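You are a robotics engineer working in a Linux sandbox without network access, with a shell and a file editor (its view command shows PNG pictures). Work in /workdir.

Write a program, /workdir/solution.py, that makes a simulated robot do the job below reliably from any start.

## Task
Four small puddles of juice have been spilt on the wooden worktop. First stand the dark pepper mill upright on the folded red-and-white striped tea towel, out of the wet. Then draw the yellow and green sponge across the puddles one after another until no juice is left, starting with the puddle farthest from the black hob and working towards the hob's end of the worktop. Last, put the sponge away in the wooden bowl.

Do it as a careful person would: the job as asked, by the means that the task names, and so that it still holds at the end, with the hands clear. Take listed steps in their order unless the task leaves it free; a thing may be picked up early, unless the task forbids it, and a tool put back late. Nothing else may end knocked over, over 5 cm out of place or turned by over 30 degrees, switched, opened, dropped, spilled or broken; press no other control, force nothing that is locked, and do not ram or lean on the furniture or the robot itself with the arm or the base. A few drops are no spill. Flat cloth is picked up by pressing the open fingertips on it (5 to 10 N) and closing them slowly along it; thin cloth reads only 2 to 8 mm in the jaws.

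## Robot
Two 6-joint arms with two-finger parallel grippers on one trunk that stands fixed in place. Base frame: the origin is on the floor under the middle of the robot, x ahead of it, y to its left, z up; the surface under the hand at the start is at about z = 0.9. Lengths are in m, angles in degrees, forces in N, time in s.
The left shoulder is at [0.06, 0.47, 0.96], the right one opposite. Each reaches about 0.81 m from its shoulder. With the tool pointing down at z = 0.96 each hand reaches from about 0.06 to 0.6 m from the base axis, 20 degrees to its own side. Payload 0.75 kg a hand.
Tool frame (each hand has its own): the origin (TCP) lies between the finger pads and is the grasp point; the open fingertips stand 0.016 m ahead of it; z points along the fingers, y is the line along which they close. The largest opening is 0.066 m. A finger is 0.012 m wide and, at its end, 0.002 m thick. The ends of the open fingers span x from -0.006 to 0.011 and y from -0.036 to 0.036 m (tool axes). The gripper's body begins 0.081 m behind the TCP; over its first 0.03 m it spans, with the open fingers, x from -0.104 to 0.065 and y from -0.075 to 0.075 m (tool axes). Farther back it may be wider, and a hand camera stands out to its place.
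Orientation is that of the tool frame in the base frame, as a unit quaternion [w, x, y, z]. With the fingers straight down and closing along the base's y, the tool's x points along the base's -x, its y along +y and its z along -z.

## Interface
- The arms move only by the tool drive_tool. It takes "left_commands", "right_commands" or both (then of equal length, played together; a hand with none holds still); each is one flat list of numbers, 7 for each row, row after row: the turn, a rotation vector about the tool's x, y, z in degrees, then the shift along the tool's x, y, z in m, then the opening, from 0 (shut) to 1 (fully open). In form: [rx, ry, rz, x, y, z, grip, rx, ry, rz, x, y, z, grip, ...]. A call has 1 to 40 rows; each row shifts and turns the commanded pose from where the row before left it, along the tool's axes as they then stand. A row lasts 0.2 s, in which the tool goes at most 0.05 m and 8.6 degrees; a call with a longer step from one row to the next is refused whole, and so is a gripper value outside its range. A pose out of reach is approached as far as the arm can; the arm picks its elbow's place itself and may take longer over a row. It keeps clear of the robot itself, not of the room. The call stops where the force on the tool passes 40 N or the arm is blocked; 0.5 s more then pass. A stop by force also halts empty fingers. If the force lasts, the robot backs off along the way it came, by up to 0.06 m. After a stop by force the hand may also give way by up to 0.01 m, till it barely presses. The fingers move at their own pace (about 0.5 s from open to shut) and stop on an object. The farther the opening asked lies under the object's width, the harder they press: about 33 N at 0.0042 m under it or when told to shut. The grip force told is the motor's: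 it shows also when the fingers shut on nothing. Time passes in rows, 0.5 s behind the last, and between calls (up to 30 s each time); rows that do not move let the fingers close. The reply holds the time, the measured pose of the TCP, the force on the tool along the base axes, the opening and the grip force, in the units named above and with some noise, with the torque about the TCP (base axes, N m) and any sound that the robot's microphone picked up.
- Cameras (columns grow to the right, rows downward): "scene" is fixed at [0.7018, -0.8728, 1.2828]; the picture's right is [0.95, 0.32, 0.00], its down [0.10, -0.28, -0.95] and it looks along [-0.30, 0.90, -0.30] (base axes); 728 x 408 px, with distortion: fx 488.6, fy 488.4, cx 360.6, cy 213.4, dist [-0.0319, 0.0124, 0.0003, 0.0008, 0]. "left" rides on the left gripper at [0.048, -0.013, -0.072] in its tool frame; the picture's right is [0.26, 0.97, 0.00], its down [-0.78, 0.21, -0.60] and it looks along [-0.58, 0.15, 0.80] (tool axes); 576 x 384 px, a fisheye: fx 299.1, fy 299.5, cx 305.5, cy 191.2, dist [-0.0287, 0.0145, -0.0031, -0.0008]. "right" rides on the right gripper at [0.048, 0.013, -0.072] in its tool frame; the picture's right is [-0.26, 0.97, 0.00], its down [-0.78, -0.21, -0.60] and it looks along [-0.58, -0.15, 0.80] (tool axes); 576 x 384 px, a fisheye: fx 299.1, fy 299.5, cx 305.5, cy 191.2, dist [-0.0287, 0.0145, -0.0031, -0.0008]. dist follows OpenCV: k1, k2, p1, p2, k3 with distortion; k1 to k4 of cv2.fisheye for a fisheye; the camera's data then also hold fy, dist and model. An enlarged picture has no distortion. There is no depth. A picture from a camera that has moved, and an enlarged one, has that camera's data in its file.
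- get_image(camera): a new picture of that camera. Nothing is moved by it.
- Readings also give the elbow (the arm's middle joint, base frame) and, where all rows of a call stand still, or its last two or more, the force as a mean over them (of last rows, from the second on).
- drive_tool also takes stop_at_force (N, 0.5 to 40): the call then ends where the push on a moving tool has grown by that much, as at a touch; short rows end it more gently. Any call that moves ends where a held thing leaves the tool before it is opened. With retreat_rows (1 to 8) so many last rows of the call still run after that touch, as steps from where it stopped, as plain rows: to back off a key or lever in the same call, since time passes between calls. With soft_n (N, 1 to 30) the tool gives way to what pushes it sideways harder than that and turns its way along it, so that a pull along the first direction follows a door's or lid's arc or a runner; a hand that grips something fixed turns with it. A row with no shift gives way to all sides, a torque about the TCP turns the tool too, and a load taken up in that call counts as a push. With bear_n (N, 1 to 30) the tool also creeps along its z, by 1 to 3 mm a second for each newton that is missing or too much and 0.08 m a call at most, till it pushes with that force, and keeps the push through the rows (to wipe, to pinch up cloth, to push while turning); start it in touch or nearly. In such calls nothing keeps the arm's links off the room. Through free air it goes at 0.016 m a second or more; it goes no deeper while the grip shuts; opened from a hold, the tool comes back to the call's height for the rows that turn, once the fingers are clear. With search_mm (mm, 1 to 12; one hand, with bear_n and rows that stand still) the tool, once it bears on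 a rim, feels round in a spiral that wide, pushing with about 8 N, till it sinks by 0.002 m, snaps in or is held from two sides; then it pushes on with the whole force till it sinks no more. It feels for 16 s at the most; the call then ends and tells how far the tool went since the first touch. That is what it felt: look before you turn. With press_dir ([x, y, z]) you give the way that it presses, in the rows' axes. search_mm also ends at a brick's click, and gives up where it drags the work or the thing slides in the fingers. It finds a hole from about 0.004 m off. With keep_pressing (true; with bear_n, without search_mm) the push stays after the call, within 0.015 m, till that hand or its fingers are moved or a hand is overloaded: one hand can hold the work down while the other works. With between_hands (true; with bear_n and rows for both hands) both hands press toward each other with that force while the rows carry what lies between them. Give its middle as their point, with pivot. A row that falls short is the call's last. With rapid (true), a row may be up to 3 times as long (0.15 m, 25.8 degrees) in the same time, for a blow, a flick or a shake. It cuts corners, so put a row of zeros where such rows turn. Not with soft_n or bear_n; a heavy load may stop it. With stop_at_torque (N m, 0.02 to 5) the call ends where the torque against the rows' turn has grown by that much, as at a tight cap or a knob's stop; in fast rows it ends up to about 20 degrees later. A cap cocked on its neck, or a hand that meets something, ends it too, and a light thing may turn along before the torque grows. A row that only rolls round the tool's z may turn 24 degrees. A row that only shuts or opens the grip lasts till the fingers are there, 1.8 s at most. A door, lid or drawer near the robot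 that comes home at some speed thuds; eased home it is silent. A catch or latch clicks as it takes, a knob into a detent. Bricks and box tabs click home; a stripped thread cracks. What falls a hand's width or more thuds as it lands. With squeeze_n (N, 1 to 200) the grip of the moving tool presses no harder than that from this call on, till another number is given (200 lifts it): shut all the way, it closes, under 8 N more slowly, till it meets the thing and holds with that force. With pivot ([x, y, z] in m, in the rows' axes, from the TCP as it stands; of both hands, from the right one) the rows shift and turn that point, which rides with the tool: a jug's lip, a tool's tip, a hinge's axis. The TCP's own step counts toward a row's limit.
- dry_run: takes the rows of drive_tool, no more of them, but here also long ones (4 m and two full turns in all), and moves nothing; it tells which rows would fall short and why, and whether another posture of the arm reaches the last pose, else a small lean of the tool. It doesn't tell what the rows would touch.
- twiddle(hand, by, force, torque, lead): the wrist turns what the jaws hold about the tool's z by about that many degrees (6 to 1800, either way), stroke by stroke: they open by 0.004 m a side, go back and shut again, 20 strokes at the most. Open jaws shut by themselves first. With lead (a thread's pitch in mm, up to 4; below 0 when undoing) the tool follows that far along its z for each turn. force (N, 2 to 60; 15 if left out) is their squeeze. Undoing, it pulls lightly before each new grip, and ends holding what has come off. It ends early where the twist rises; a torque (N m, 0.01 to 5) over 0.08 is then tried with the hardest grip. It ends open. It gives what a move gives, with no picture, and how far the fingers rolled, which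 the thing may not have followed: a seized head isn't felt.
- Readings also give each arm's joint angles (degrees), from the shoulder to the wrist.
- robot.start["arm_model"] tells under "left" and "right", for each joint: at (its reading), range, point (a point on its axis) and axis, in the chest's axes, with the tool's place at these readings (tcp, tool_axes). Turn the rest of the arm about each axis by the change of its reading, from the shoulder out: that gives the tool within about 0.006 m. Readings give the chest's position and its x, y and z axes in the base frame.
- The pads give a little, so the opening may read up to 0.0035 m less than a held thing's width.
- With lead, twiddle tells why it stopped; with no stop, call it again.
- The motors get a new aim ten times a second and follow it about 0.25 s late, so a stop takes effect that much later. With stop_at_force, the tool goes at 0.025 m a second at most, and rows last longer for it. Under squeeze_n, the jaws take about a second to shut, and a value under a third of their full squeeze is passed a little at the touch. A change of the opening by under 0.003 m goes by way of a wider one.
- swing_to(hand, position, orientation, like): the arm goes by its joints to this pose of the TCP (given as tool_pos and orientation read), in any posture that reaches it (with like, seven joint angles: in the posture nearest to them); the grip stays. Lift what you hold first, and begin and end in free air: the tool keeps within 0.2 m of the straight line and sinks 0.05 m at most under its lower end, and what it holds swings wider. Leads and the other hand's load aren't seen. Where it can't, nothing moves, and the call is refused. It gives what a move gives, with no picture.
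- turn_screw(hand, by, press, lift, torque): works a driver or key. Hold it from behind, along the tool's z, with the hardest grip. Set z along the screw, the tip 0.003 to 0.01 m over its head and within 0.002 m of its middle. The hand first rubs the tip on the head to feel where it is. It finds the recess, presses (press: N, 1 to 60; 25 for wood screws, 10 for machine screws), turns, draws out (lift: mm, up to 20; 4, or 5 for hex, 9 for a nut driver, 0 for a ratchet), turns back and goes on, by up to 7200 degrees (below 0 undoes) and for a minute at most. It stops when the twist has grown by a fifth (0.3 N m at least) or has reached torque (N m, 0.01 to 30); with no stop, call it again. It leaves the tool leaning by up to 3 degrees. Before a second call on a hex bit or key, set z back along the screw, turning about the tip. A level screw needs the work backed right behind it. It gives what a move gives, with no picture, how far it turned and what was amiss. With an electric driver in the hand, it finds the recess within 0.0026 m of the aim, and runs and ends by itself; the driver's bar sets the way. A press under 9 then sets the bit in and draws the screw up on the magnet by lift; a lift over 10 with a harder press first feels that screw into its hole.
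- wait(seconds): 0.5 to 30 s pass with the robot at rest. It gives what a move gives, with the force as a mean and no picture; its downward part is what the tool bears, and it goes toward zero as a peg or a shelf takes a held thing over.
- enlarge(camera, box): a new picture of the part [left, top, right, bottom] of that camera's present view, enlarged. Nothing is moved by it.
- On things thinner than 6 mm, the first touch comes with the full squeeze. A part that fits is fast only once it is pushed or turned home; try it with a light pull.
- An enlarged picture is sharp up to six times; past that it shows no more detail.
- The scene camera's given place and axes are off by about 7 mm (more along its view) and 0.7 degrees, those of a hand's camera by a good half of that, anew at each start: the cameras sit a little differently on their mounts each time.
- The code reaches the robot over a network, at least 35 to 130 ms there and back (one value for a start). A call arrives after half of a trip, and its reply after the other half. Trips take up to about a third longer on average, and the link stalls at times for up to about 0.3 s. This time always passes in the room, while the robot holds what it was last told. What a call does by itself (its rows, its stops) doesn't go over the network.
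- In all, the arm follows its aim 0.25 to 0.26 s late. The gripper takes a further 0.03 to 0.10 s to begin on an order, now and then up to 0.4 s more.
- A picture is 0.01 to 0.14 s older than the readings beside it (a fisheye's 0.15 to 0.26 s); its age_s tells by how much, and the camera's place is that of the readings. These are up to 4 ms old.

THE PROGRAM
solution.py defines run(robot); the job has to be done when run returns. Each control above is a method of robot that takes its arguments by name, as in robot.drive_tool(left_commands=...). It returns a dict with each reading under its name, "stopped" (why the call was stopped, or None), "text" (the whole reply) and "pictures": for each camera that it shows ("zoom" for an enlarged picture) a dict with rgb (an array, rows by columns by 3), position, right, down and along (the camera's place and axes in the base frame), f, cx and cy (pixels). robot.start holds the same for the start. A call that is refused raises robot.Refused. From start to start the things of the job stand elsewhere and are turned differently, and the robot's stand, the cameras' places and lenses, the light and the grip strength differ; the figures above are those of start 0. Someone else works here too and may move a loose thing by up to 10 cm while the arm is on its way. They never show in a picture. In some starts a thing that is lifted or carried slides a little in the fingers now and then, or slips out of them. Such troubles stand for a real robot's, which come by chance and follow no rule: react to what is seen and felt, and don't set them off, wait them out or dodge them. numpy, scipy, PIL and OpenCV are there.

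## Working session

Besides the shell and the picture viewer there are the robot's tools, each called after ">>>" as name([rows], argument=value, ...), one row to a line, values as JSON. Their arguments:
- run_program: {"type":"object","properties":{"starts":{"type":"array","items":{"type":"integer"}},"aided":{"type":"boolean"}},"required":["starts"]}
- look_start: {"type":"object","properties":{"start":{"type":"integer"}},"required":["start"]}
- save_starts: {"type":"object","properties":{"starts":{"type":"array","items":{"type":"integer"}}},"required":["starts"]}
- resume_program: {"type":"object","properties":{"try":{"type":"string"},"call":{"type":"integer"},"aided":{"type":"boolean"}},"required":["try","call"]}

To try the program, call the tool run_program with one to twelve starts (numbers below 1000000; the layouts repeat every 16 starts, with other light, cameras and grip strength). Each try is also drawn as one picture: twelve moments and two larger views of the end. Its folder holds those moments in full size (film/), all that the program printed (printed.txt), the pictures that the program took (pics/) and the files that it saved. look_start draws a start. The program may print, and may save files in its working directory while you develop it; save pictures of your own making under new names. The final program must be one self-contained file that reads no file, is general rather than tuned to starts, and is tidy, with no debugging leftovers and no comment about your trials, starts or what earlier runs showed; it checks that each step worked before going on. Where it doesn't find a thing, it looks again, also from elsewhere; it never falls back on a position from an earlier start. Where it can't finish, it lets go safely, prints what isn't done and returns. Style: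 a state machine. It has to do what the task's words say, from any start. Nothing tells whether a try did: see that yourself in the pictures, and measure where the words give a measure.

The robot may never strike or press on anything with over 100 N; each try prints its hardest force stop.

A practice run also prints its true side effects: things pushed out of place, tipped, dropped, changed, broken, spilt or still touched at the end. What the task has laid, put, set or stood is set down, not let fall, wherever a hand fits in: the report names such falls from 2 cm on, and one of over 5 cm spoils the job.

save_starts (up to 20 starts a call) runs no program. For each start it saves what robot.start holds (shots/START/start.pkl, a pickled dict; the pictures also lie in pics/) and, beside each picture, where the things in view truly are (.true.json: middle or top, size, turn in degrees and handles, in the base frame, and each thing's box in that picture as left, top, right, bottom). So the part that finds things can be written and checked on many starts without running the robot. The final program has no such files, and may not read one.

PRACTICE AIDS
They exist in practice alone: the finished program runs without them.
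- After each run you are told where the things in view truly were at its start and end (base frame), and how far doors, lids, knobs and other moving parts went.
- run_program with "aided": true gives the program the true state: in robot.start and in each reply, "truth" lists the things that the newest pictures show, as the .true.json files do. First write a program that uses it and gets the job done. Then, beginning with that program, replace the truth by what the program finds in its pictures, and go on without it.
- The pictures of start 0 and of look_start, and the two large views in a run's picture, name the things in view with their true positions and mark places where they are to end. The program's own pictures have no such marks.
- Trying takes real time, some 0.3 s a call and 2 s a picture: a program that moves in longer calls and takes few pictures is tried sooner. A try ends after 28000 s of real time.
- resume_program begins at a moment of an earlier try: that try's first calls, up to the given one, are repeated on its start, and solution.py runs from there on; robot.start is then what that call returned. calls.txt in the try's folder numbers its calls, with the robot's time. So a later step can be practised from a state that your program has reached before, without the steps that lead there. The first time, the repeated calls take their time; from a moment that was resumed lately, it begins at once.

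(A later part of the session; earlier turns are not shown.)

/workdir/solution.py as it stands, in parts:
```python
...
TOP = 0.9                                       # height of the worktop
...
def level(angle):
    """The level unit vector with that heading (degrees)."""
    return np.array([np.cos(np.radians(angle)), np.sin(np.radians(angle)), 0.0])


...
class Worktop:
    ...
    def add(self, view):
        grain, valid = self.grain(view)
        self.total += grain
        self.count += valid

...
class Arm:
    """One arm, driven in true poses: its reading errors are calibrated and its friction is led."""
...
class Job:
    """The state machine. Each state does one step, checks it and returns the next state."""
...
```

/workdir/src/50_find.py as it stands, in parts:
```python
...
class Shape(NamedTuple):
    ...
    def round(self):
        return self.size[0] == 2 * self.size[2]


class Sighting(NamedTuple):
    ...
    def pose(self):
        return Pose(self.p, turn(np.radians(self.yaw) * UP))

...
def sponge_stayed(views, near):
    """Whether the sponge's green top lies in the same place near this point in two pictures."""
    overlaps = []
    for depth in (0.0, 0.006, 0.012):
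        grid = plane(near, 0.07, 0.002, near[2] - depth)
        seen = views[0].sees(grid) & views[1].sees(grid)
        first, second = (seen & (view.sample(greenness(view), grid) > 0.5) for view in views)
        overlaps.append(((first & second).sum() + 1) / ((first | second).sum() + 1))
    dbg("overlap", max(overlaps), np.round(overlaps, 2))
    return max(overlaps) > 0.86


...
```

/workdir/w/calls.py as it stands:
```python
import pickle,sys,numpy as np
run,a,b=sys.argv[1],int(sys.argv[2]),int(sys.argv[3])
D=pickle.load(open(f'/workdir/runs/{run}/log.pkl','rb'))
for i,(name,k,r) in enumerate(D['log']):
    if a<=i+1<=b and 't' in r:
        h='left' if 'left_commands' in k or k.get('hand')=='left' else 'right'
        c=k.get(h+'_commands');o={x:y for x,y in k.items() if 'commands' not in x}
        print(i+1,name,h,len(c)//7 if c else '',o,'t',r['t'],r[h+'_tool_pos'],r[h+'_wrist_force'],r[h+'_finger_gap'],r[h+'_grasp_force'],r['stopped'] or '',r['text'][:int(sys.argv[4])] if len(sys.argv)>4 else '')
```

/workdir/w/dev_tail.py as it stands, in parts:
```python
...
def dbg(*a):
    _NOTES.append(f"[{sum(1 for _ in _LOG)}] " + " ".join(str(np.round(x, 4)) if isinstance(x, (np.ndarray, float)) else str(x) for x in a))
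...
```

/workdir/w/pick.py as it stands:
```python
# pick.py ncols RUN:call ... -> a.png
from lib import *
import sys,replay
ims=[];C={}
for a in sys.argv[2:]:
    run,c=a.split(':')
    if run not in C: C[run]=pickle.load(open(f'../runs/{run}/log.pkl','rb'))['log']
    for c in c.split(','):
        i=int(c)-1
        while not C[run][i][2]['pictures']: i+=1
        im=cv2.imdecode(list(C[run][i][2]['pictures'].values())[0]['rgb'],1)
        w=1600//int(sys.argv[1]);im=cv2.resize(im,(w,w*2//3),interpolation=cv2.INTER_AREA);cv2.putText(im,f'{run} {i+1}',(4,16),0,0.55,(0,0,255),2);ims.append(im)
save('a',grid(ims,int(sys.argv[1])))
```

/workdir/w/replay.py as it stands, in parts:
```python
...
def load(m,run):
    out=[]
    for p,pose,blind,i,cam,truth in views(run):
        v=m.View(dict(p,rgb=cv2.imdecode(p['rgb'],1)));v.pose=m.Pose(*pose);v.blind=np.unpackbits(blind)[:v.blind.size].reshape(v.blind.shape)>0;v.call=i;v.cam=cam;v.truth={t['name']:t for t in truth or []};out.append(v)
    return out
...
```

```bash
cd /workdir/w; grep -v "down\|band" ../runs/015_start15/notes.txt | cut -c1-150 | sed -n 3,30p; cat ../runs/015_start15/printed.txt | head -5; head -30 job_e.py
```

```text
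[27] find pepper mill 11 [0.5747 0.1262 0.9   ] 0 0.6
[27] find tea towel 11 [0.3858 0.2623 0.9   ] 125 0.6
[27] find sponge 11 [ 0.5658 -0.1653  0.9   ] 186 0.76
[27] find bowl 11 [ 0.4825 -0.4218  0.9   ] 0 0.85
[27] puddles [(np.float64(0.99), [0.42, -0.153], 1836), (np.float64(1.0), [0.416, -0.065], 1652), (np.float64(1.0), [0.416, 0.024], 1608), (np.float64
[27] black [([1.23, -0.88], 331), ([0.64, -0.61], 66), ([1.36, -0.12], 21)]
[27] == choose
[27] == approach_mill
[30] find pepper mill 1 [0.572  0.1279 0.9   ] 0 0.46
[30] == grip_mill
[32] find pepper mill 1 [0.58   0.1232 0.9   ] 0 0.7
[33] == approach_mill
[35] find pepper mill 1 [0.572  0.1279 0.9   ] 0 0.49
[35] == grip_mill
[37] find pepper mill 1 [0.5797 0.1233 0.9   ] 0 0.71
[38] == approach_mill
[40] find pepper mill 1 [0.5721 0.1281 0.9   ] 0 0.47
[40] == grip_mill
[42] find pepper mill 1 [0.5797 0.1233 0.9   ] 0 0.68
[43] == approach_mill
[45] find pepper mill 1 [0.572  0.1279 0.9   ] 0 0.49
[45] == grip_mill
[47] find pepper mill 1 [0.5797 0.1233 0.9   ] 0 0.71
[48] == approach_mill
[50] find pepper mill 1 [0.572  0.1278 0.9   ] 0 0.45
[50] == grip_mill
[52] find pepper mill 1 [0.5798 0.1233 0.9   ] 0 0.71
[53] == approach_mill
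Not done: the pepper mill is not on the towel; not all juice is wiped up; the sponge is not in the bowl.
# ---------------------------------------------------------------- the job

class Job:
    """The state machine. Each state does one step, checks it and returns the next state."""

    SURVEY = [((0.26, 0.52, 1.17), 0, 8), ((0.30, 0.37, 1.16), 0, 3), ((0.38, 0.22, 1.13), -15, 12),
              ((0.38, 0.05, 1.08), -25, 24), ((0.33, -0.03, 1.08), -70, 35)]    # for the left hand
    PUDDLES = 4
    STROKES = 5         # over one puddle
    PATIENCE = 24       # visits to one state

    def __init__(self, robot):
        self.robot = robot
        self.arms = self.left, self.right = Arm(robot, "left"), Arm(robot, "right")
        self.worktop = Worktop()
        self.scene_fix = None       # from the scene camera's given pose to its true one
        self.things = {}            # the last sighting of each, by name
        self.puddles = None         # those still to wipe, in their order
        self.remnant = None         # what a stroke has left of the first
        self.strokes = 0            # over it so far
        self.shoves = 0             # since the sponge was last gripped
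        self.juice_stayed = False
        self.plan = None
        self.mill_done = self.sponge_done = False
        self.visits = Counter()

    def run(self):
        state = self.choose
        while state:
            self.visits[state] += 1
```

```bash
cd /workdir/w; sed -i 's/return max(overlaps) > 0.86/return max(overlaps) > 0.85/' ../src/50_find.py; cat > inject.py <<'E'

# ---- fault injection (development only)
_rng = np.random.default_rng()
_survey, _move = Job.survey, Arm.move
def survey(self):
    nxt = _survey(self)
    if "stale" in MODE:
        for name, t in self.things.items():
            self.things[name] = t._replace(p=t.p + _rng.uniform(0.06, 0.1) * level(_rng.uniform(0, 360)), yaw=t.yaw + _rng.uniform(-20, 20))
            dbg("stale", name, self.things[name].p - t.p)
    global _JOB
    _JOB = self
    return nxt
Job.survey = survey
_JOB = None
_todo = {k: int(_rng.integers(*v)) for k, v in dict(carry_mill=(2, 10), wipe=(1, 12), stow_sponge=(1, 3)).items() if k in MODE}
def move(self, *poses, **k):
    import sys
    f, names = sys._getframe(), set()
    while f: names.add(f.f_code.co_name); f = f.f_back
    for key in list(_todo):
        if key in names and self.held:
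            _todo[key] -= 1
            if _todo[key] <= 0 and self.pose.p[2] > TOP + 0.04:
                del _todo[key]
                dbg("SETBACK INJECTED drop", key, self.pose.p)
                for g in (1.0, 1.0, 0.0, 0.0):
                    self.robot.drive_tool(**{self.name + "_commands": [0, 0, 0, 0, 0, 0, g]})
    return _move(self, *poses, **k)
Arm.move = move
E
cat > binj.sh <<'E'
#!/bin/bash
cd /workdir; (cat src/[0-9]*.py; echo "MODE = '$1'"; cat w/inject.py w/dev_tail.py) > solution.py; python3 -m py_compile solution.py
E
chmod +x binj.sh; ./binj.sh "stale"
```

```text
(no output)
```

>>> run_program(starts=[1000,1009,1014], aided=true)

```text
start 1000: the program ran to its end; ended at 353 s after 208 calls; force stops 0; side effects: none; picture: runs/026_start1000/film.png
truly, at the start (base frame, m): pepper mill middle [0.582, 0.122, 0.937], turned -40.0 degrees; folded tea towel middle [0.401, 0.2, 0.908], turned 118.0 degrees; sponge middle [0.622, -0.183, 0.916]; wooden bowl middle [0.575, -0.37, 0.931], turned -173.0 degrees
truly, at the end (base frame, m): pepper mill middle [0.399, 0.198, 0.954], turned -45.0 degrees; folded tea towel middle [0.401, 0.2, 0.908], turned 118.0 degrees; sponge middle [0.574, -0.371, 0.937]; wooden bowl middle [0.575, -0.37, 0.931], turned -173.0 degrees; head of the pepper mill middle [0.399, 0.198, 1.021], turned to -0.0 degrees (shut 0.0, open 360.0); top of the pepper mill middle [0.399, 0.198, 0.989], turned -45.0 degrees; kitchen scale tare button middle [0.534, -0.675, 0.919], slid to -0.0 (shut 0.0, open 0.002)
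truly, parts that move: head of the pepper mill turns from 0 (shut) to 360 (open) degrees: 0 at the start, 0 to 0 on the way, -0 at the end; kitchen scale tare button slides from 0 (shut) to 2 (open) mm: -0 at the start, -0 to -0 on the way, -0 at the end; right double base unit door turns from 0 (shut) to 108 (open) degrees: 0 at the start, 0 to 0 on the way, 0 at the end
Done.

start 1009: the program ran to its end; ended at 370 s after 207 calls; force stops 0; side effects: none; picture: runs/026_start1009/film.png
truly, at the start (base frame, m): pepper mill middle [0.632, 0.172, 0.937], turned -40.0 degrees; folded tea towel middle [0.466, 0.298, 0.908], turned -144.0 degrees; sponge middle [0.607, -0.064, 0.916]; wooden bowl middle [0.625, -0.279, 0.931], turned 102.0 degrees
truly, at the end (base frame, m): pepper mill middle [0.47, 0.295, 0.954], turned -32.0 degrees; folded tea towel middle [0.466, 0.298, 0.908], turned -144.0 degrees; sponge middle [0.62, -0.281, 0.94]; wooden bowl middle [0.625, -0.279, 0.931], turned 102.0 degrees; head of the pepper mill middle [0.47, 0.295, 1.021], turned to -0.9 degrees (shut 0.0, open 360.0); kitchen scale tare button middle [0.584, -0.625, 0.919], slid to -0.0 (shut 0.0, open 0.002)
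truly, parts that move: kitchen scale tare button slides from 0 (shut) to 2 (open) mm: -0 at the start, -0 to -0 on the way, -0 at the end; head of the pepper mill turns from 0 (shut) to 360 (open) degrees: 0 at the start, -0.9 to 0.1 on the way, -0.9 at the end; right double base unit door turns from 0 (shut) to 108 (open) degrees: 0 at the start, 0 to 0 on the way, 0 at the end
Done.

start 1014: the program ran to its end; ended at 399 s after 234 calls; force stops 0; side effects: none; picture: runs/026_start1014/film.png
truly, at the start (base frame, m): pepper mill middle [0.632, 0.172, 0.937], turned -40.0 degrees; folded tea towel middle [0.355, 0.323, 0.908], turned -15.0 degrees; sponge middle [0.64, 0.052, 0.916]; wooden bowl middle [0.618, -0.358, 0.931], turned -88.0 degrees
truly, at the end (base frame, m): pepper mill middle [0.347, 0.319, 0.954], turned -41.0 degrees; folded tea towel middle [0.355, 0.323, 0.908], turned -15.0 degrees; sponge middle [0.614, -0.359, 0.938]; wooden bowl middle [0.618, -0.358, 0.931], turned -89.0 degrees; head of the pepper mill middle [0.347, 0.319, 1.021], turned to -0.0 degrees (shut 0.0, open 360.0); kitchen scale tare button middle [0.584, -0.625, 0.919], slid to -0.0 (shut 0.0, open 0.002)
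truly, parts that move: head of the pepper mill turns from 0 (shut) to 360 (open) degrees: 0 at the start, 0 to 0 on the way, -0 at the end; kitchen scale tare button slides from 0 (shut) to 2 (open) mm: -0 at the start, -0 to -0 on the way, -0 at the end; right double base unit door turns from 0 (shut) to 108 (open) degrees: 0 at the start, 0 to 0 on the way, 0 at the end
Done.
```

```bash
cd /workdir; w/brief.sh 026; w/binj.sh "carry_mill wipe stow_sponge"
```

```text
#### 026_start1000: Done.|
2:SURVEY mill.79 towel.6 s.98 bowl.8 27:A_MILL mill.58 30:A_MILL mill.6 32:GRIP_MILL mill.96 dz-1.1 took0.0569/24.2 41:CARRY_MILL towel.83 81:CARRY_MILL towel.76 100:PLACE_MILL 113:CHECK_MILL towel.42 mill.73 116:A_SP plan0.0r s.99 119:A_SP plan0.543r s.86 121:GRIP_SP s.85 dz-1.4 took0.0477/6.6 W[0,None] W[0,None] W[0,None] W[0,None] 182:STOW_SP bowl.92 bowl.78 ov0.969 199:CHECK_SP bowl.67 green6924 203:INSPECT towel.49 mill.72 207:FINISH cpu141.3
#### 026_start1009: Done.|
2:SURVEY mill.67 towel.55 s.79 bowl.71 27:A_MILL mill.66 30:A_MILL mill.52 32:GRIP_MILL mill.91 dz-1.3 took0.0558/33.1 40:CARRY_MILL SLID44/1.4 towel.58 80:CARRY_MILL towel.72 96:PLACE_MILL 110:CHECK_MILL towel.46 mill.58 113:A_SP plan1.628l s.82 116:A_SP plan0.394r s.77 119:GRIP_SP s.8 dz-0.2 took0.0508/5.6 W[0,0] W[0,0] W[0,0] W[0,None] 180:STOW_SP bowl.63 bowl.73 ov0.949 197:CHECK_SP bowl.55 green6488 201:INSPECT towel.47 mill.78 205:FINISH cpu148.2
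#### 026_start1014: Done.|
2:SURVEY mill.68 towel.57 s.89 bowl.77 27:A_MILL mill.92 30:A_MILL mill.67 32:GRIP_MILL mill.96 dz-1.1 took0.0555/33.3 40:CARRY_MILL towel.69 92:CARRY_MILL towel.58 111:PLACE_MILL 124:CHECK_MILL towel.35 mill.63 127:A_SP plan1.926r s.92 130:A_SP plan2.460l s.97 133:SHOVE_SP s.98 s.93 143:A_SP plan0.499r s.94 146:GRIP_SP s.93 dz0.36 took0.0473/5.0 W[0,0] W[0,0] W[0,0] W[0,None] 205:STOW_SP bowl.9 bowl.89 ov0.976 224:CHECK_SP bowl.67 green6496 228:INSPECT towel.43 mill.74 232:FINISH cpu165.5
```

>>> run_program(starts=[1001,1003,1007,1010], aided=true)

```text
start 1001: the program ran to its end; ended at 443 s after 222 calls; force stops 0; side effects: sponge was dropped, not set down; sponge was let fall 6 cm into its place; picture: runs/027_start1001/film.png
truly, at the start (base frame, m): pepper mill middle [0.582, 0.122, 0.937], turned -40.0 degrees; folded tea towel middle [0.409, 0.296, 0.908], turned 23.0 degrees; sponge middle [0.563, -0.11, 0.916]; wooden bowl middle [0.471, -0.399, 0.931], turned -3.0 degrees; head of the pepper mill middle [0.582, 0.122, 1.004], turned to 0.0 degrees (shut 0.0, open 360.0)
truly, at the end (base frame, m): pepper mill middle [0.412, 0.293, 0.954], turned -52.0 degrees; folded tea towel middle [0.409, 0.296, 0.908], turned 23.0 degrees; sponge middle [0.364, -0.425, 0.945]; wooden bowl middle [0.471, -0.399, 0.931], turned -3.0 degrees; head of the pepper mill middle [0.412, 0.293, 1.021], turned to 10.2 degrees (shut 0.0, open 360.0); kitchen scale tare button middle [0.534, -0.675, 0.919], slid to -0.0 (shut 0.0, open 0.002)
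truly, parts that move: head of the pepper mill turns from 0 (shut) to 360 (open) degrees: 0 at the start, -5.5 to 10.5 on the way, 10.2 at the end; kitchen scale tare button slides from 0 (shut) to 2 (open) mm: -0 at the start, -0 to -0 on the way, -0 at the end; right double base unit door turns from 0 (shut) to 108 (open) degrees: 0 at the start, 0 to 0 on the way, 0 at the end
wipe: the sponge slipped out of the fingers
recover: the sponge is not to be seen
approach_sponge: the sponge is out of reach
Not done: the sponge is not in the bowl.

start 1003: the program ran to its end; ended at 446 s after 245 calls; force stops 0; side effects: sponge was dropped, not set down; sponge was let fall 7 cm into its place; picture: runs/027_start1003/film.png
truly, at the start (base frame, m): pepper mill middle [0.582, 0.272, 0.937], turned -40.0 degrees; folded tea towel middle [0.357, 0.408, 0.908], turned -158.0 degrees; sponge middle [0.618, 0.003, 0.916]; wooden bowl middle [0.584, -0.244, 0.931], turned -89.0 degrees; head of the pepper mill middle [0.582, 0.272, 1.004], turned to 0.0 degrees (shut 0.0, open 360.0); kitchen scale tare button middle [0.534, -0.525, 0.919], slid to -0.0 (shut 0.0, open 0.002); tied bunch of rosemary middle [0.659, 0.323, 1.055], turned -89.0 degrees; kitchen scale middle [0.62, -0.47, 0.909], turned -90.0 degrees; ramekin middle [0.57, -0.66, 0.923], turned -90.0 degrees; faceted glass middle [0.672, 0.313, 0.948], turned -40.0 degrees
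truly, at the end (base frame, m): pepper mill middle [0.364, 0.404, 0.954], turned -30.0 degrees; folded tea towel middle [0.357, 0.408, 0.908], turned -158.0 degrees; sponge middle [0.478, -0.291, 0.943]; wooden bowl middle [0.584, -0.244, 0.931], turned -89.0 degrees; head of the pepper mill middle [0.364, 0.404, 1.021], turned to -1.8 degrees (shut 0.0, open 360.0); kitchen scale tare button middle [0.534, -0.525, 0.919], slid to -0.0 (shut 0.0, open 0.002); ramekin middle [0.57, -0.66, 0.923], turned -90.0 degrees; kitchen scale middle [0.62, -0.47, 0.909], turned -90.0 degrees
truly, parts that move: head of the pepper mill turns from 0 (shut) to 360 (open) degrees: 0 at the start, -1.8 to 0.1 on the way, -1.8 at the end; kitchen scale tare button slides from 0 (shut) to 2 (open) mm: -0 at the start, -0 to -0 on the way, -0 at the end; right double base unit door turns from 0 (shut) to 108 (open) degrees: 0 at the start, 0 to 0 on the way, 0 at the end
wipe: the sponge slipped out of the fingers
grip_sponge: a finger caught on the sponge's edge
recover: the sponge is not to be seen
approach_sponge: the sponge is out of reach
Not done: the sponge is not in the bowl.

start 1007: the program ran to its end; ended at 400 s after 209 calls; force stops 0; side effects: sponge was dropped, not set down; sponge was let fall 7 cm into its place; picture: runs/027_start1007/film.png
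truly, at the start (base frame, m): pepper mill middle [0.582, 0.122, 0.937], turned -40.0 degrees; folded tea towel middle [0.395, 0.262, 0.908], turned 123.0 degrees; sponge middle [0.571, -0.17, 0.916]; wooden bowl middle [0.485, -0.428, 0.931], turned 175.0 degrees
truly, at the end (base frame, m): pepper mill middle [0.397, 0.259, 0.954], turned -40.0 degrees; folded tea towel middle [0.395, 0.262, 0.908], turned 123.0 degrees; sponge middle [0.37, -0.447, 0.942]; wooden bowl middle [0.485, -0.428, 0.931], turned 175.0 degrees; head of the pepper mill middle [0.397, 0.259, 1.021], turned to 0.6 degrees (shut 0.0, open 360.0); kitchen scale tare button middle [0.534, -0.675, 0.919], slid to -0.0 (shut 0.0, open 0.002)
truly, parts that move: head of the pepper mill turns from 0 (shut) to 360 (open) degrees: 0 at the start, 0 to 1.6 on the way, 0.6 at the end; kitchen scale tare button slides from 0 (shut) to 2 (open) mm: -0 at the start, -0 to -0 on the way, -0 at the end; right double base unit door turns from 0 (shut) to 108 (open) degrees: 0 at the start, 0 to 0 on the way, 0 at the end
wipe: the sponge slipped out of the fingers
recover: the sponge is not to be seen
approach_sponge: the sponge is out of reach
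Not done: the sponge is not in the bowl.

start 1010: the program ran to its end; ended at 794 s after 387 calls; force stops 0; side effects: none; picture: runs/027_start1010/film.png
truly, at the start (base frame, m): pepper mill middle [0.582, 0.272, 0.937], turned -40.0 degrees; folded tea towel middle [0.314, 0.436, 0.908], turned 119.0 degrees; sponge middle [0.534, 0.118, 0.916]; wooden bowl middle [0.508, -0.27, 0.931], turned 150.0 degrees; kitchen scale tare button middle [0.534, -0.525, 0.919], slid to -0.0 (shut 0.0, open 0.002); head of the pepper mill middle [0.582, 0.272, 1.004], turned to 0.0 degrees (shut 0.0, open 360.0); tied bunch of rosemary middle [0.659, 0.323, 1.055], turned -89.0 degrees; kitchen scale middle [0.62, -0.47, 0.909], turned -90.0 degrees; ramekin middle [0.57, -0.66, 0.923], turned -90.0 degrees
truly, at the end (base frame, m): pepper mill middle [0.318, 0.439, 0.954], turned -11.0 degrees; folded tea towel middle [0.314, 0.436, 0.908], turned 119.0 degrees; sponge middle [0.536, 0.028, 0.933]; wooden bowl middle [0.508, -0.27, 0.931], turned 150.0 degrees; head of the pepper mill middle [0.318, 0.439, 1.021], turned to -14.8 degrees (shut 0.0, open 360.0); kitchen scale tare button middle [0.534, -0.525, 0.919], slid to -0.0 (shut 0.0, open 0.002); ramekin middle [0.57, -0.66, 0.923], turned -90.0 degrees; kitchen scale middle [0.62, -0.47, 0.909], turned -90.0 degrees
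truly, parts that move: kitchen scale tare button slides from 0 (shut) to 2 (open) mm: -0 at the start, -0 to -0 on the way, -0 at the end; head of the pepper mill turns from 0 (shut) to 360 (open) degrees: 0 at the start, -15.2 to 0 on the way, -14.8 at the end
wipe: the sponge slipped out of the fingers
grip_sponge: the grip missed the sponge
approach_sponge: the sponge is not to be seen
Not done: not all juice is wiped up; the sponge is not in the bowl.
```

```bash
cd /workdir; w/brief.sh 027
```

```text
#### 027_start1001: wipe: the sponge slipped out of the fingers|recover: the sponge is not to be seen|approach_sponge: the sponge is out of reach|Not done: the sponge is not in the bowl.|
2:SURVEY mill.74 towel.61 s.96 bowl.85 27:A_MILL mill.6 30:GRIP_MILL mill.99 dz-2.6 took0.0563/33.3 38:CARRY_MILL !INJECTED drop carry_mill [0.4798 SLID24/1.6 towel.63 82:PLACE_MILL 91:CHECK_MILL towel.44 mill.66 94:A_SP plan1.565r s.98 97:SHOVE_SP s.97 s.98 107:A_SP plan0.553r s.96 109:GRIP_SP s.95 dz-0.7 took0.0507/5.7 120:WIPE !INJECTED drop wipe [0.3637 0.033 !the s slipped out of the fi 130:RECOVER s.94 135:A_SP plan0.0r s.92 137:GRIP_SP s.89 dz-0.7 took0.0493/5.8 W[0,0] W[0,0] W[0,0] W[0,None] 196:STOW_SP bowl.88 bowl.92 !INJECTED drop stow_s [ 0.36 !the s slipped out of the fi 209:RECOVER s.22 s.27 s.6 !the s is not to be seen 220:RECOVER 220:A_SP !the s is out of reach 220:RECOVER 220:A_SP !the s is out of reach 220:RECOVER 220:A_SP !the s is out of reach 220:RECOVER 220:A_SP !the s is out of reach 220:RECOVER 220:A_SP !the s is out of reach 220:RECOVER 220:A_SP !the s is out of reach 220:RECOVER 220:A_SP !the s is out of reach 220:RECOVER 220:A_SP !the s is out of reach 220:RECOVER 220:A_SP !the s is out of reach 220:RECOVER 220:A_SP !the s is out of reach 220:RECOVER 220:A_SP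 !the s is out of reach 220:RECOVER 220:A_SP !the s is out of reach 220:RECOVER 220:A_SP !the s is out of reach 220:RECOVER 220:A_SP !the s is out of reach 220:RECOVER 220:A_SP !the s is out of reach 220:RECOVER 220:A_SP !the s is out of reach 220:RECOVER 220:A_SP !the s is out of reach 220:RECOVER 220:A_SP !the s is out of reach 220:RECOVER 220:A_SP !the s is out of reach 220:RECOVER 220:A_SP !
#### 027_start1003: wipe: the sponge slipped out of the fingers|grip_sponge: a finger caught on the sponge's edge|recover: the sponge is not to be seen|approach_sponge: the sponge is out of reach|Not done: the sponge is not in the bowl.|
2:SURVEY mill.73 towel.46 s.92 bowl.81 27:A_MILL mill.71 30:GRIP_MILL mill.89 dz1.02 took0.0559/22.2 38:CARRY_MILL !INJECTED drop carry_mill [0.5644 SLID43/1.5 towel.42 85:PLACE_MILL 97:CHECK_MILL towel.31 mill.59 100:A_SP plan0.637r s.95 103:GRIP_SP s.92 dz0.93 took0.0432/6.3 W[0,0] 126:WIPE !INJECTED drop wipe [0.3675 0.057 !the s slipped out of the fi 139:RECOVER s.74 144:A_SP plan0.038r s.91 147:GRIP_SP s.79 dz4.47 ov0.695 ov0.691 ov0.976 !a finger caught on the s's  170:RECOVER 171:A_SP plan0.0r s.91 173:GRIP_SP s.73 dz0.90 took0.0445/7.2 W[0,0] W[0,0] W[0,0] 220:STOW_SP bowl.81 bowl.99 !INJECTED drop stow_s [ 0.48 !the s slipped out of the fi 232:RECOVER s.14 s.23 s.69 !the s is not to be seen 243:RECOVER 243:A_SP !the s is out of reach 243:RECOVER 243:A_SP !the s is out of reach 243:RECOVER 243:A_SP !the s is out of reach 243:RECOVER 243:A_SP !the s is out of reach 243:RECOVER 243:A_SP !the s is out of reach 243:RECOVER 243:A_SP !the s is out of reach 243:RECOVER 243:A_SP !the s is out of reach 243:RECOVER 243:A_SP !the s is out of reach 243:RECOVER 243:A_SP !the s is out of reach 243:RECOVER 243:A_SP !the s is out of reach 243:RECOVER 243:A_SP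 !the s is out of reach 243:RECOVER 243:A_SP !the s is out of reach 243:RECOVER 243:A_SP !the s is out of reach 243:RECOVER 243:A_SP !the s is out of reach 243:RECOVER 243:A_SP !the s is out of reach 243:RECOVER 243:A_SP !the s is out of reach 243:RECOVER 243:A_SP !the s is out of reach 243:RECOVER 243:A_SP !the s is out of reach
#### 027_start1007: wipe: the sponge slipped out of the fingers|recover: the sponge is not to be seen|approach_sponge: the sponge is out of reach|Not done: the sponge is not in the bowl.|
2:SURVEY mill.69 towel.67 s.86 bowl.86 27:A_MILL mill.54 30:GRIP_MILL mill.97 dz-1.4 took0.0568/33.3 37:CARRY_MILL !INJECTED drop carry_mill [0.5036 SLID48/1.4 towel.68 81:PLACE_MILL 94:CHECK_MILL towel.41 mill.7 97:A_SP plan0.0r s.81 100:GRIP_SP s.85 dz0.34 took0.0507/4.9 W[0,0] 123:WIPE !INJECTED drop wipe [ 0.3429 -0.1 !the s slipped out of the fi 128:RECOVER s.87 133:A_SP plan0.623r s.92 136:GRIP_SP s.81 dz0.07 took0.0492/5.3 W[0,0] W[0,0] W[0,0] 183:STOW_SP bowl.91 bowl.9 !INJECTED drop stow_s [ 0.37 !the s slipped out of the fi 196:RECOVER s.17 s.25 s.67 !the s is not to be seen 207:RECOVER 207:A_SP !the s is out of reach 207:RECOVER 207:A_SP !the s is out of reach 207:RECOVER 207:A_SP !the s is out of reach 207:RECOVER 207:A_SP !the s is out of reach 207:RECOVER 207:A_SP !the s is out of reach 207:RECOVER 207:A_SP !the s is out of reach 207:RECOVER 207:A_SP !the s is out of reach 207:RECOVER 207:A_SP !the s is out of reach 207:RECOVER 207:A_SP !the s is out of reach 207:RECOVER 207:A_SP !the s is out of reach 207:RECOVER 207:A_SP !the s is out of reach 207:RECOVER 207:A_SP !the s is out of reach 207:RECOVER 207:A_SP !the s is out of reach 207:RECOVER 207:A_SP !the s is out of reach 207:RECOVER 207:A_SP !the s is out of reach 207:RECOVER 207:A_SP !the s is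 out of reach 207:RECOVER 207:A_SP !the s is out of reach 207:RECOVER 207:A_SP !the s is out of reach 207:RECOVER 207:A_SP !the s is out of reach 207:RECOVER 207:A_SP !the s is out of reach 207:RECOVER 207:A_SP !the s 
#### 027_start1010: wipe: the sponge slipped out of the fingers|grip_sponge: the grip missed the sponge|approach_sponge: the sponge is not to be seen|Not done: not all juice is wiped up; the sponge is not in the bowl.|
2:SURVEY mill.73 towel.54 s.92 bowl.81 27:A_MILL mill.68 30:GRIP_MILL mill.61 dz0.24 took0.0558/24.7 37:CARRY_MILL !INJECTED drop carry_mill [0.5884 SLID53/1.5 towel.69 90:PLACE_MILL 103:CHECK_MILL towel.42 mill.66 106:A_SP plan2.772r s.95 109:SHOVE_SP s.86 s.97 119:A_SP plan0.220r s.82 121:GRIP_SP s.89 dz-0.2 took0.0435/7.1 132:WIPE !INJECTED drop wipe [0.5047 0.023 !the s slipped out of the fi 137:RECOVER s.89 142:A_SP plan0.0r s.87 144:GRIP_SP s.9 dz1.73 took0.0223/7.3 !the grip missed the s 153:RECOVER 155:A_SP plan0.0r s.06 s.0 s.0 s.64 !the s is not to be seen 166:RECOVER 166:A_SP plan0.0r s.08 s.0 s.0 s.63 !the s is not to be seen 177:RECOVER 177:A_SP plan0.0r s.07 s.0 s.0 s.68 !the s is not to be seen 188:RECOVER 188:A_SP plan0.0r s.06 s.0 s.0 s.65 !the s is not to be seen 199:RECOVER 199:A_SP plan0.0r s.06 s.0 s.0 s.66 !the s is not to be seen 210:RECOVER 210:A_SP plan0.0r s.09 s.0 s.0 s.64 !the s is not to be seen 221:RECOVER 221:A_SP plan0.0r s.07 s.0 s.0 s.65 !the s is not to be seen 232:RECOVER 232:A_SP plan0.0r s.07 s.0 s.0 s.63 !the s is not to be seen 243:RECOVER 243:A_SP plan0.0r s.08 s.0 s.0 s.63 !the s is not to be seen 254:RECOVER 254:A_SP plan0.0r s.07 s.0 s.0 s.6 !the s is not to be seen 265:RECOVER 265:A_SP plan0.0r s.07 s.0 s.0 s.65 !the s is not to be seen 276:RECOVER 276:A_SP plan0.0r s.07 s.0 s.0 s.72 !the s is not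 to be seen 287:RECOVER 287:A_SP plan0.0r s.07 s.0 s.0 s.66 !the s is not to be seen 298:RECOVER 298:A_SP plan0.0r s.1 s.0 s.0 s.61 !the 
```

```bash
cd /workdir/w; python3 pick.py 3 027_start1001:206,212,219 027_start1003:235,242 027_start1007:199 027_start1010:143,158,165; cat track.py
```

```text
import pickle,sys,numpy as np
D=pickle.load(open(f'/workdir/runs/{sys.argv[1]}/log.pkl','rb'));last={}
for i,(name,k,r) in enumerate(D['log']):
    for t in r.get('truth') or []:
        if t['name'] in sys.argv[2:]:
            c=np.array(t['centre'])
            if t['name'] not in last or np.abs(c-last[t['name']]).max()>0.0015:
                print(i+1,name,k.get('camera',''),t['name'],c,t.get('tilt',''));last[t['name']]=c
```

View /workdir/w/a.png

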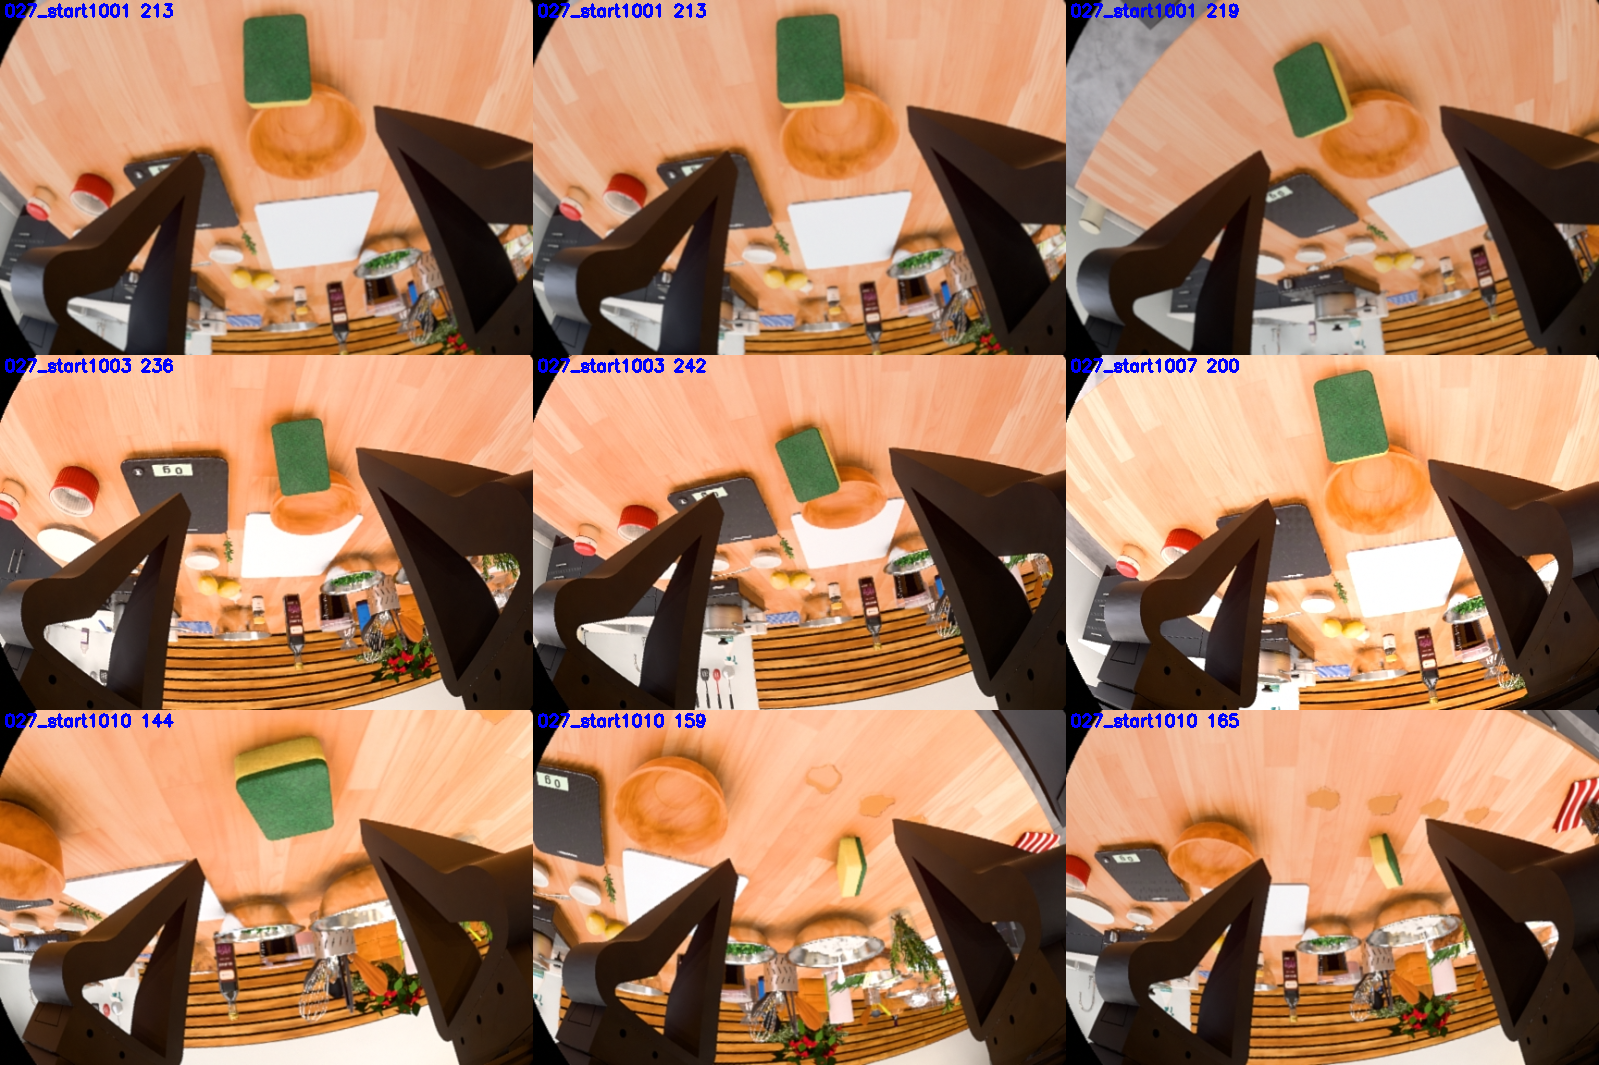

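```bash
cd /workdir/w; python3 track.py 027_start1010 sponge | head -14; python3 calls.py 027_start1010 144 154; sed -n '/\[142\]/,/\[153\]/p' ../runs/027_start1010/notes.txt | cut -c1-200; cat > t_inhand.py <<'E'
import pickle,glob,numpy as np,os,sys
from scipy.spatial.transform import Rotation
for run in sorted(sum([glob.glob(f'../runs/{p}*') for p in sys.argv[1:]],[])):
    if not os.path.exists(run+'/log.pkl'): continue
    D=pickle.load(open(run+'/log.pkl','rb'));last=None;out=[];ref=None
    for i,(name,k,r) in enumerate(D['log']):
        if 'right_finger_gap' in r: last=r
        if last and last['right_grasp_force']<2: ref=None
        for t in r.get('truth') or []:
            if t['name']=='sponge' and last and last['right_grasp_force']>2 and last['right_tool_pos'][2]>0.94 and name=='get_image' and k['camera']!='scene':
                w,x,y,z=last['right_orientation'];R=Rotation.from_quat([x,y,z,w]).as_matrix()
                c=(np.array(t['centre'])-last['right_tool_pos'])@R
                if ref is None: ref=c
                out.append(f"{np.linalg.norm(c-ref)*1000:.0f}")
    if out: print(run[8:],*out)
E
python3 t_inhand.py 016 018 020 025 026
```

```text
1 swing_to  sponge [0.534 0.118 0.916] 
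115 drive_tool  sponge [0.533 0.037 0.917] 
116 drive_tool  sponge [0.534 0.034 0.916] 
126 drive_tool  sponge [0.534 0.037 0.916] 
131 drive_tool  sponge [0.529 0.035 0.937] 
133 drive_tool  sponge [0.527 0.034 0.916] 
135 drive_tool  sponge [0.535 0.008 0.916] 
149 drive_tool  sponge [0.534 0.012 0.921] 
150 drive_tool  sponge [0.53  0.022 0.93 ] 
151 drive_tool  sponge [0.531 0.034 0.933] 
152 drive_tool  sponge [0.533 0.03  0.933] 
154 drive_tool  sponge [0.536 0.028 0.933] 
145 drive_tool right 8 {} t 240.6 [0.4725, -0.0231, 0.9546] [2.2, 3.9, 5.5] 0.0659 0.1  
147 drive_tool right 10 {} t 245.0 [0.5184, -0.0194, 0.9497] [-13.6, -15.4, 0.9] 0.0659 0.0  
148 drive_tool right 4 {} t 246.4 [0.5194, -0.0212, 0.9343] [2.6, 4.5, 6.6] 0.0659 0.0  
149 drive_tool right 3 {} t 247.6 [0.5176, -0.0147, 0.9327] [-11.6, -16.9, 0.2] 0.0659 0.0  
150 drive_tool right 10 {} t 250.1 [0.5129, -0.0054, 0.9259] [-12.5, -17.5, 1.6] 0.0659 0.0  
151 drive_tool right 4 {} t 251.5 [0.5136, -0.0085, 0.9101] [2.0, 5.9, 7.7] 0.0659 0.1  
152 drive_tool right 1 {'squeeze_n': 9} t 256.2 [0.5106, -0.0037, 0.9099] [-2.7, 1.2, 5.1] 0.0256 6.1  
153 drive_tool right 3 {} t 257.4 [0.5106, -0.0038, 0.9099] [-2.7, 2.3, 6.4] 0.0223 7.3  
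154 drive_tool right 1 {} t 258.6 [0.515, -0.0093, 0.91] [2.1, 5.2, 8.3] 0.0656 0.1  
[142] find sponge 2 [0.538  0.0035 0.9   ] 15 0.89
[142] == choose
[142] == approach_sponge
[142] plan 0.0 right [ 0.5167 -0.0022  0.928 ] 15.0148 54.0 None
[144] find sponge 1 [0.5358 0.0044 0.9   ] 15 0.87
[144] == grip_sponge
[146] find sponge 1 [0.5336 0.0041 0.9   ] 15 0.9
[151] at 1.7311
[153] took 0.0223 7.3
016_start10 0 18 19 17 9 9 13 12
016_start11 0 12 12 10 10 10 8 8
016_start22 0 2 2 0 2 2 0 1 1 3 3 4 4 5 3
016_start47 0 3 4 4 4 5 5 3
018_start101 0 2 2 9 9 9 7
018_start102 0 3 1 2 2 2 5 4
018_start103 0 5 6 8 7 8 5 4
018_start104 0
018_start105 0
018_start106 0 17 18 17 8 7 12 12
018_start107 0 3 12 10 10 9 7 7
020_start120 0 4 5 4 3 4 3 3
025_start1005 0 3 6 6 8 8 4 4
025_start1012 0 10 10 10 10 10 9
025_start1017 0 3 3 3 4 4 5 2
025_start1059 0 2 2 2 2 2 5 3
026_start1000 0 4 4 4 2 1 4 3
026_start1009 0 15 15 16 9 9 10 10
026_start1014 0 2 1 2 2 3 6 2
```

```bash
cd /workdir/w; python3 - <<'E'
import pickle,numpy as np
from scipy.spatial.transform import Rotation
for run,a,b in (('027_start1010',124,131),('027_start1010',146,153),('027_start1003',148,154)):
  D=pickle.load(open(f'/workdir/runs/{run}/log.pkl','rb'));print(run)
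  for i,(name,k,r) in enumerate(D['log']):
    if a<=i+1<=b and 'right_tool_pos' in r:
        w,x,y,z=r['right_orientation'];R=Rotation.from_quat([x,y,z,w]).as_matrix();p=np.array(r['right_tool_pos'])
        t=[t for t in r.get('truth') or [] if t['name']=='sponge']
        print(i+1,'tips',*[(p+R@[0.011,s*.033,0.016]).round(4) for s in(-1,1)],t and (t[0]['centre'],t[0].get('corners')))
E
grep "find" ../runs/027_start1010/notes.txt | head -16
```

```text
027_start1010
124 tips [ 0.5304 -0.0193  0.9325] [0.5144 0.0424 0.9497] ([0.534, 0.034, 0.916], [[0.586, 0.019, 0.929], [0.568, 0.076, 0.903], [0.483, 0.049, 0.903], [0.501, -0.008, 0.929]])
125 tips [ 0.5322 -0.0214  0.9166] [0.5161 0.0404 0.9332] ([0.534, 0.034, 0.916], [[0.586, 0.019, 0.929], [0.568, 0.076, 0.929], [0.483, 0.049, 0.903], [0.501, -0.008, 0.929]])
126 tips [ 0.5291 -0.014   0.9154] [0.5134 0.0478 0.9324] ([0.534, 0.037, 0.916], [[0.586, 0.02, 0.917], [0.569, 0.078, 0.929], [0.483, 0.053, 0.903], [0.5, -0.005, 0.903]])
127 tips [ 0.5282 -0.0133  0.9135] [0.5106 0.0503 0.915 ] ([0.534, 0.037, 0.916], [[0.585, 0.02, 0.917], [0.569, 0.078, 0.929], [0.483, 0.054, 0.929], [0.499, -0.004, 0.903]])
128 tips [ 0.5277 -0.014   0.8971] [0.5101 0.0496 0.8988] ([0.534, 0.038, 0.916], [[0.585, 0.02, 0.917], [0.57, 0.078, 0.929], [0.483, 0.055, 0.903], [0.499, -0.003, 0.929]])
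129 tips [ 0.5282 -0.015   0.8953] [0.5106 0.0485 0.8968] ([0.535, 0.037, 0.916], [[0.586, 0.019, 0.929], [0.571, 0.078, 0.929], [0.485, 0.051, 0.903], [0.499, -0.001, 0.903]])
130 tips [ 0.5286 -0.0148  0.8952] [0.5108 0.0488 0.8967] ([0.535, 0.037, 0.916], [[0.586, 0.02, 0.929], [0.571, 0.078, 0.929], [0.486, 0.05, 0.903], [0.499, 0.0, 0.903]])
131 tips [ 0.5214 -0.0168  0.9181] [0.5036 0.0468 0.9197] ([0.529, 0.035, 0.937], [[0.58, 0.017, 0.949], [0.565, 0.075, 0.949], [0.48, 0.046, 0.926], [0.493, -0.002, 0.926]])
027_start1010
147 tips [ 0.5294 -0.0449  0.9233] [0.5157 0.0175 0.9399] ([0.535, 0.008, 0.916], [[0.586, -0.009, 0.917], [0.57, 0.049, 0.903], [0.484, 0.025, 0.903], [0.5, -0.032, 0.903]])
148 tips [ 0.5305 -0.0469  0.9082] [0.5168 0.0156 0.9242] ([0.535, 0.009, 0.916], [[0.586, -0.008, 0.904], [0.57, 0.05, 0.929], [0.484, 0.026, 0.929], [0.5, -0.032, 0.903]])
149 tips [ 0.5286 -0.0405  0.9066] [0.5152 0.0221 0.9226] ([0.534, 0.012, 0.921], [[0.586, -0.006, 0.914], [0.569, 0.055, 0.928], [0.482, 0.031, 0.927], [0.5, -0.03, 0.914]])
150 tips [ 0.5259 -0.0359  0.9067] [0.5101 0.0282 0.9078] ([0.53, 0.022, 0.93], [[0.582, 0.006, 0.941], [0.563, 0.066, 0.924], [0.479, 0.039, 0.918], [0.497, -0.021, 0.936]])
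151 tips [ 0.5265 -0.039   0.8909] [0.5108 0.0251 0.8919] ([0.531, 0.034, 0.933], [[0.578, 0.045, 0.913], [0.563, 0.071, 0.952], [0.483, 0.022, 0.951], [0.499, -0.003, 0.914]])
152 tips [ 0.5238 -0.0339  0.8905] [0.5075 0.03   0.892 ] ([0.533, 0.03, 0.933], [[0.58, 0.043, 0.913], [0.561, 0.07, 0.951], [0.485, 0.018, 0.951], [0.502, -0.007, 0.952]])
153 tips [ 0.5239 -0.034   0.8905] [0.5075 0.0299 0.8919] ([0.533, 0.03, 0.933], [[0.581, 0.042, 0.914], [0.562, 0.07, 0.951], [0.485, 0.019, 0.951], [0.501, -0.006, 0.952]])
027_start1003
148 tips [0.3906 0.0366 0.9536] [0.3248 0.0358 0.9494] ([0.367, 0.085, 0.916], [[0.399, 0.129, 0.929], [0.339, 0.132, 0.917], [0.334, 0.042, 0.929], [0.394, 0.039, 0.929]])
150 tips [0.3976 0.0758 0.9315] [0.3325 0.0772 0.9424] ([0.367, 0.085, 0.916], [[0.399, 0.129, 0.929], [0.339, 0.132, 0.917], [0.334, 0.042, 0.929], [0.394, 0.039, 0.929]])
151 tips [0.3971 0.0755 0.9145] [0.3321 0.0767 0.9257] ([0.367, 0.085, 0.916], [[0.399, 0.129, 0.929], [0.339, 0.132, 0.917], [0.334, 0.042, 0.929], [0.394, 0.039, 0.929]])
152 tips [0.3902 0.0769 0.9164] [0.3251 0.0775 0.9271] ([0.364, 0.086, 0.917], [[0.397, 0.129, 0.904], [0.337, 0.133, 0.929], [0.331, 0.043, 0.929], [0.391, 0.039, 0.904]])
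153 tips [0.3885 0.078  0.9176] [0.3227 0.0781 0.9135] ([0.362, 0.086, 0.916], [[0.395, 0.129, 0.903], [0.336, 0.133, 0.929], [0.329, 0.044, 0.929], [0.389, 0.039, 0.903]])
154 tips [0.3895 0.0783 0.9041] [0.3236 0.0784 0.8995] ([0.363, 0.086, 0.918], [[0.398, 0.128, 0.928], [0.336, 0.134, 0.909], [0.329, 0.044, 0.908], [0.391, 0.04, 0.928]])
[27] find pepper mill 11 [0.5891 0.2698 0.9   ] 0 0.73
[27] find tea towel 11 [0.3203 0.4397 0.9   ] 117 0.54
[27] find sponge 11 [0.5364 0.1141 0.9   ] -11 0.92
[27] find bowl 11 [ 0.5084 -0.2762  0.9   ] 0 0.81
[30] find pepper mill 1 [0.5887 0.2691 0.9   ] 0 0.68
[32] find pepper mill 1 [0.5865 0.2709 0.9   ] 0 0.61
[89] find tea towel 2 [0.3149 0.4372 0.9   ] 32 0.69
[106] find tea towel 3 [0.3165 0.4381 0.9   ] 30 0.42
[106] find pepper mill 3 [0.3223 0.4405 0.917 ] 0 0.66
[109] find sponge 1 [0.536 0.113 0.9  ] -10 0.95
[111] find sponge 1 [0.535  0.1112 0.9   ] -11 0.86
[119] find sponge 1 [0.5366 0.0283 0.9   ] 197 0.97
[121] find sponge 1 [0.5353 0.0302 0.9   ] 17 0.82
[123] find sponge 1 [0.5335 0.03   0.9   ] 17 0.89
[142] find sponge 2 [0.538  0.0035 0.9   ] 15 0.89
[144] find sponge 1 [0.5358 0.0044 0.9   ] 15 0.87
```

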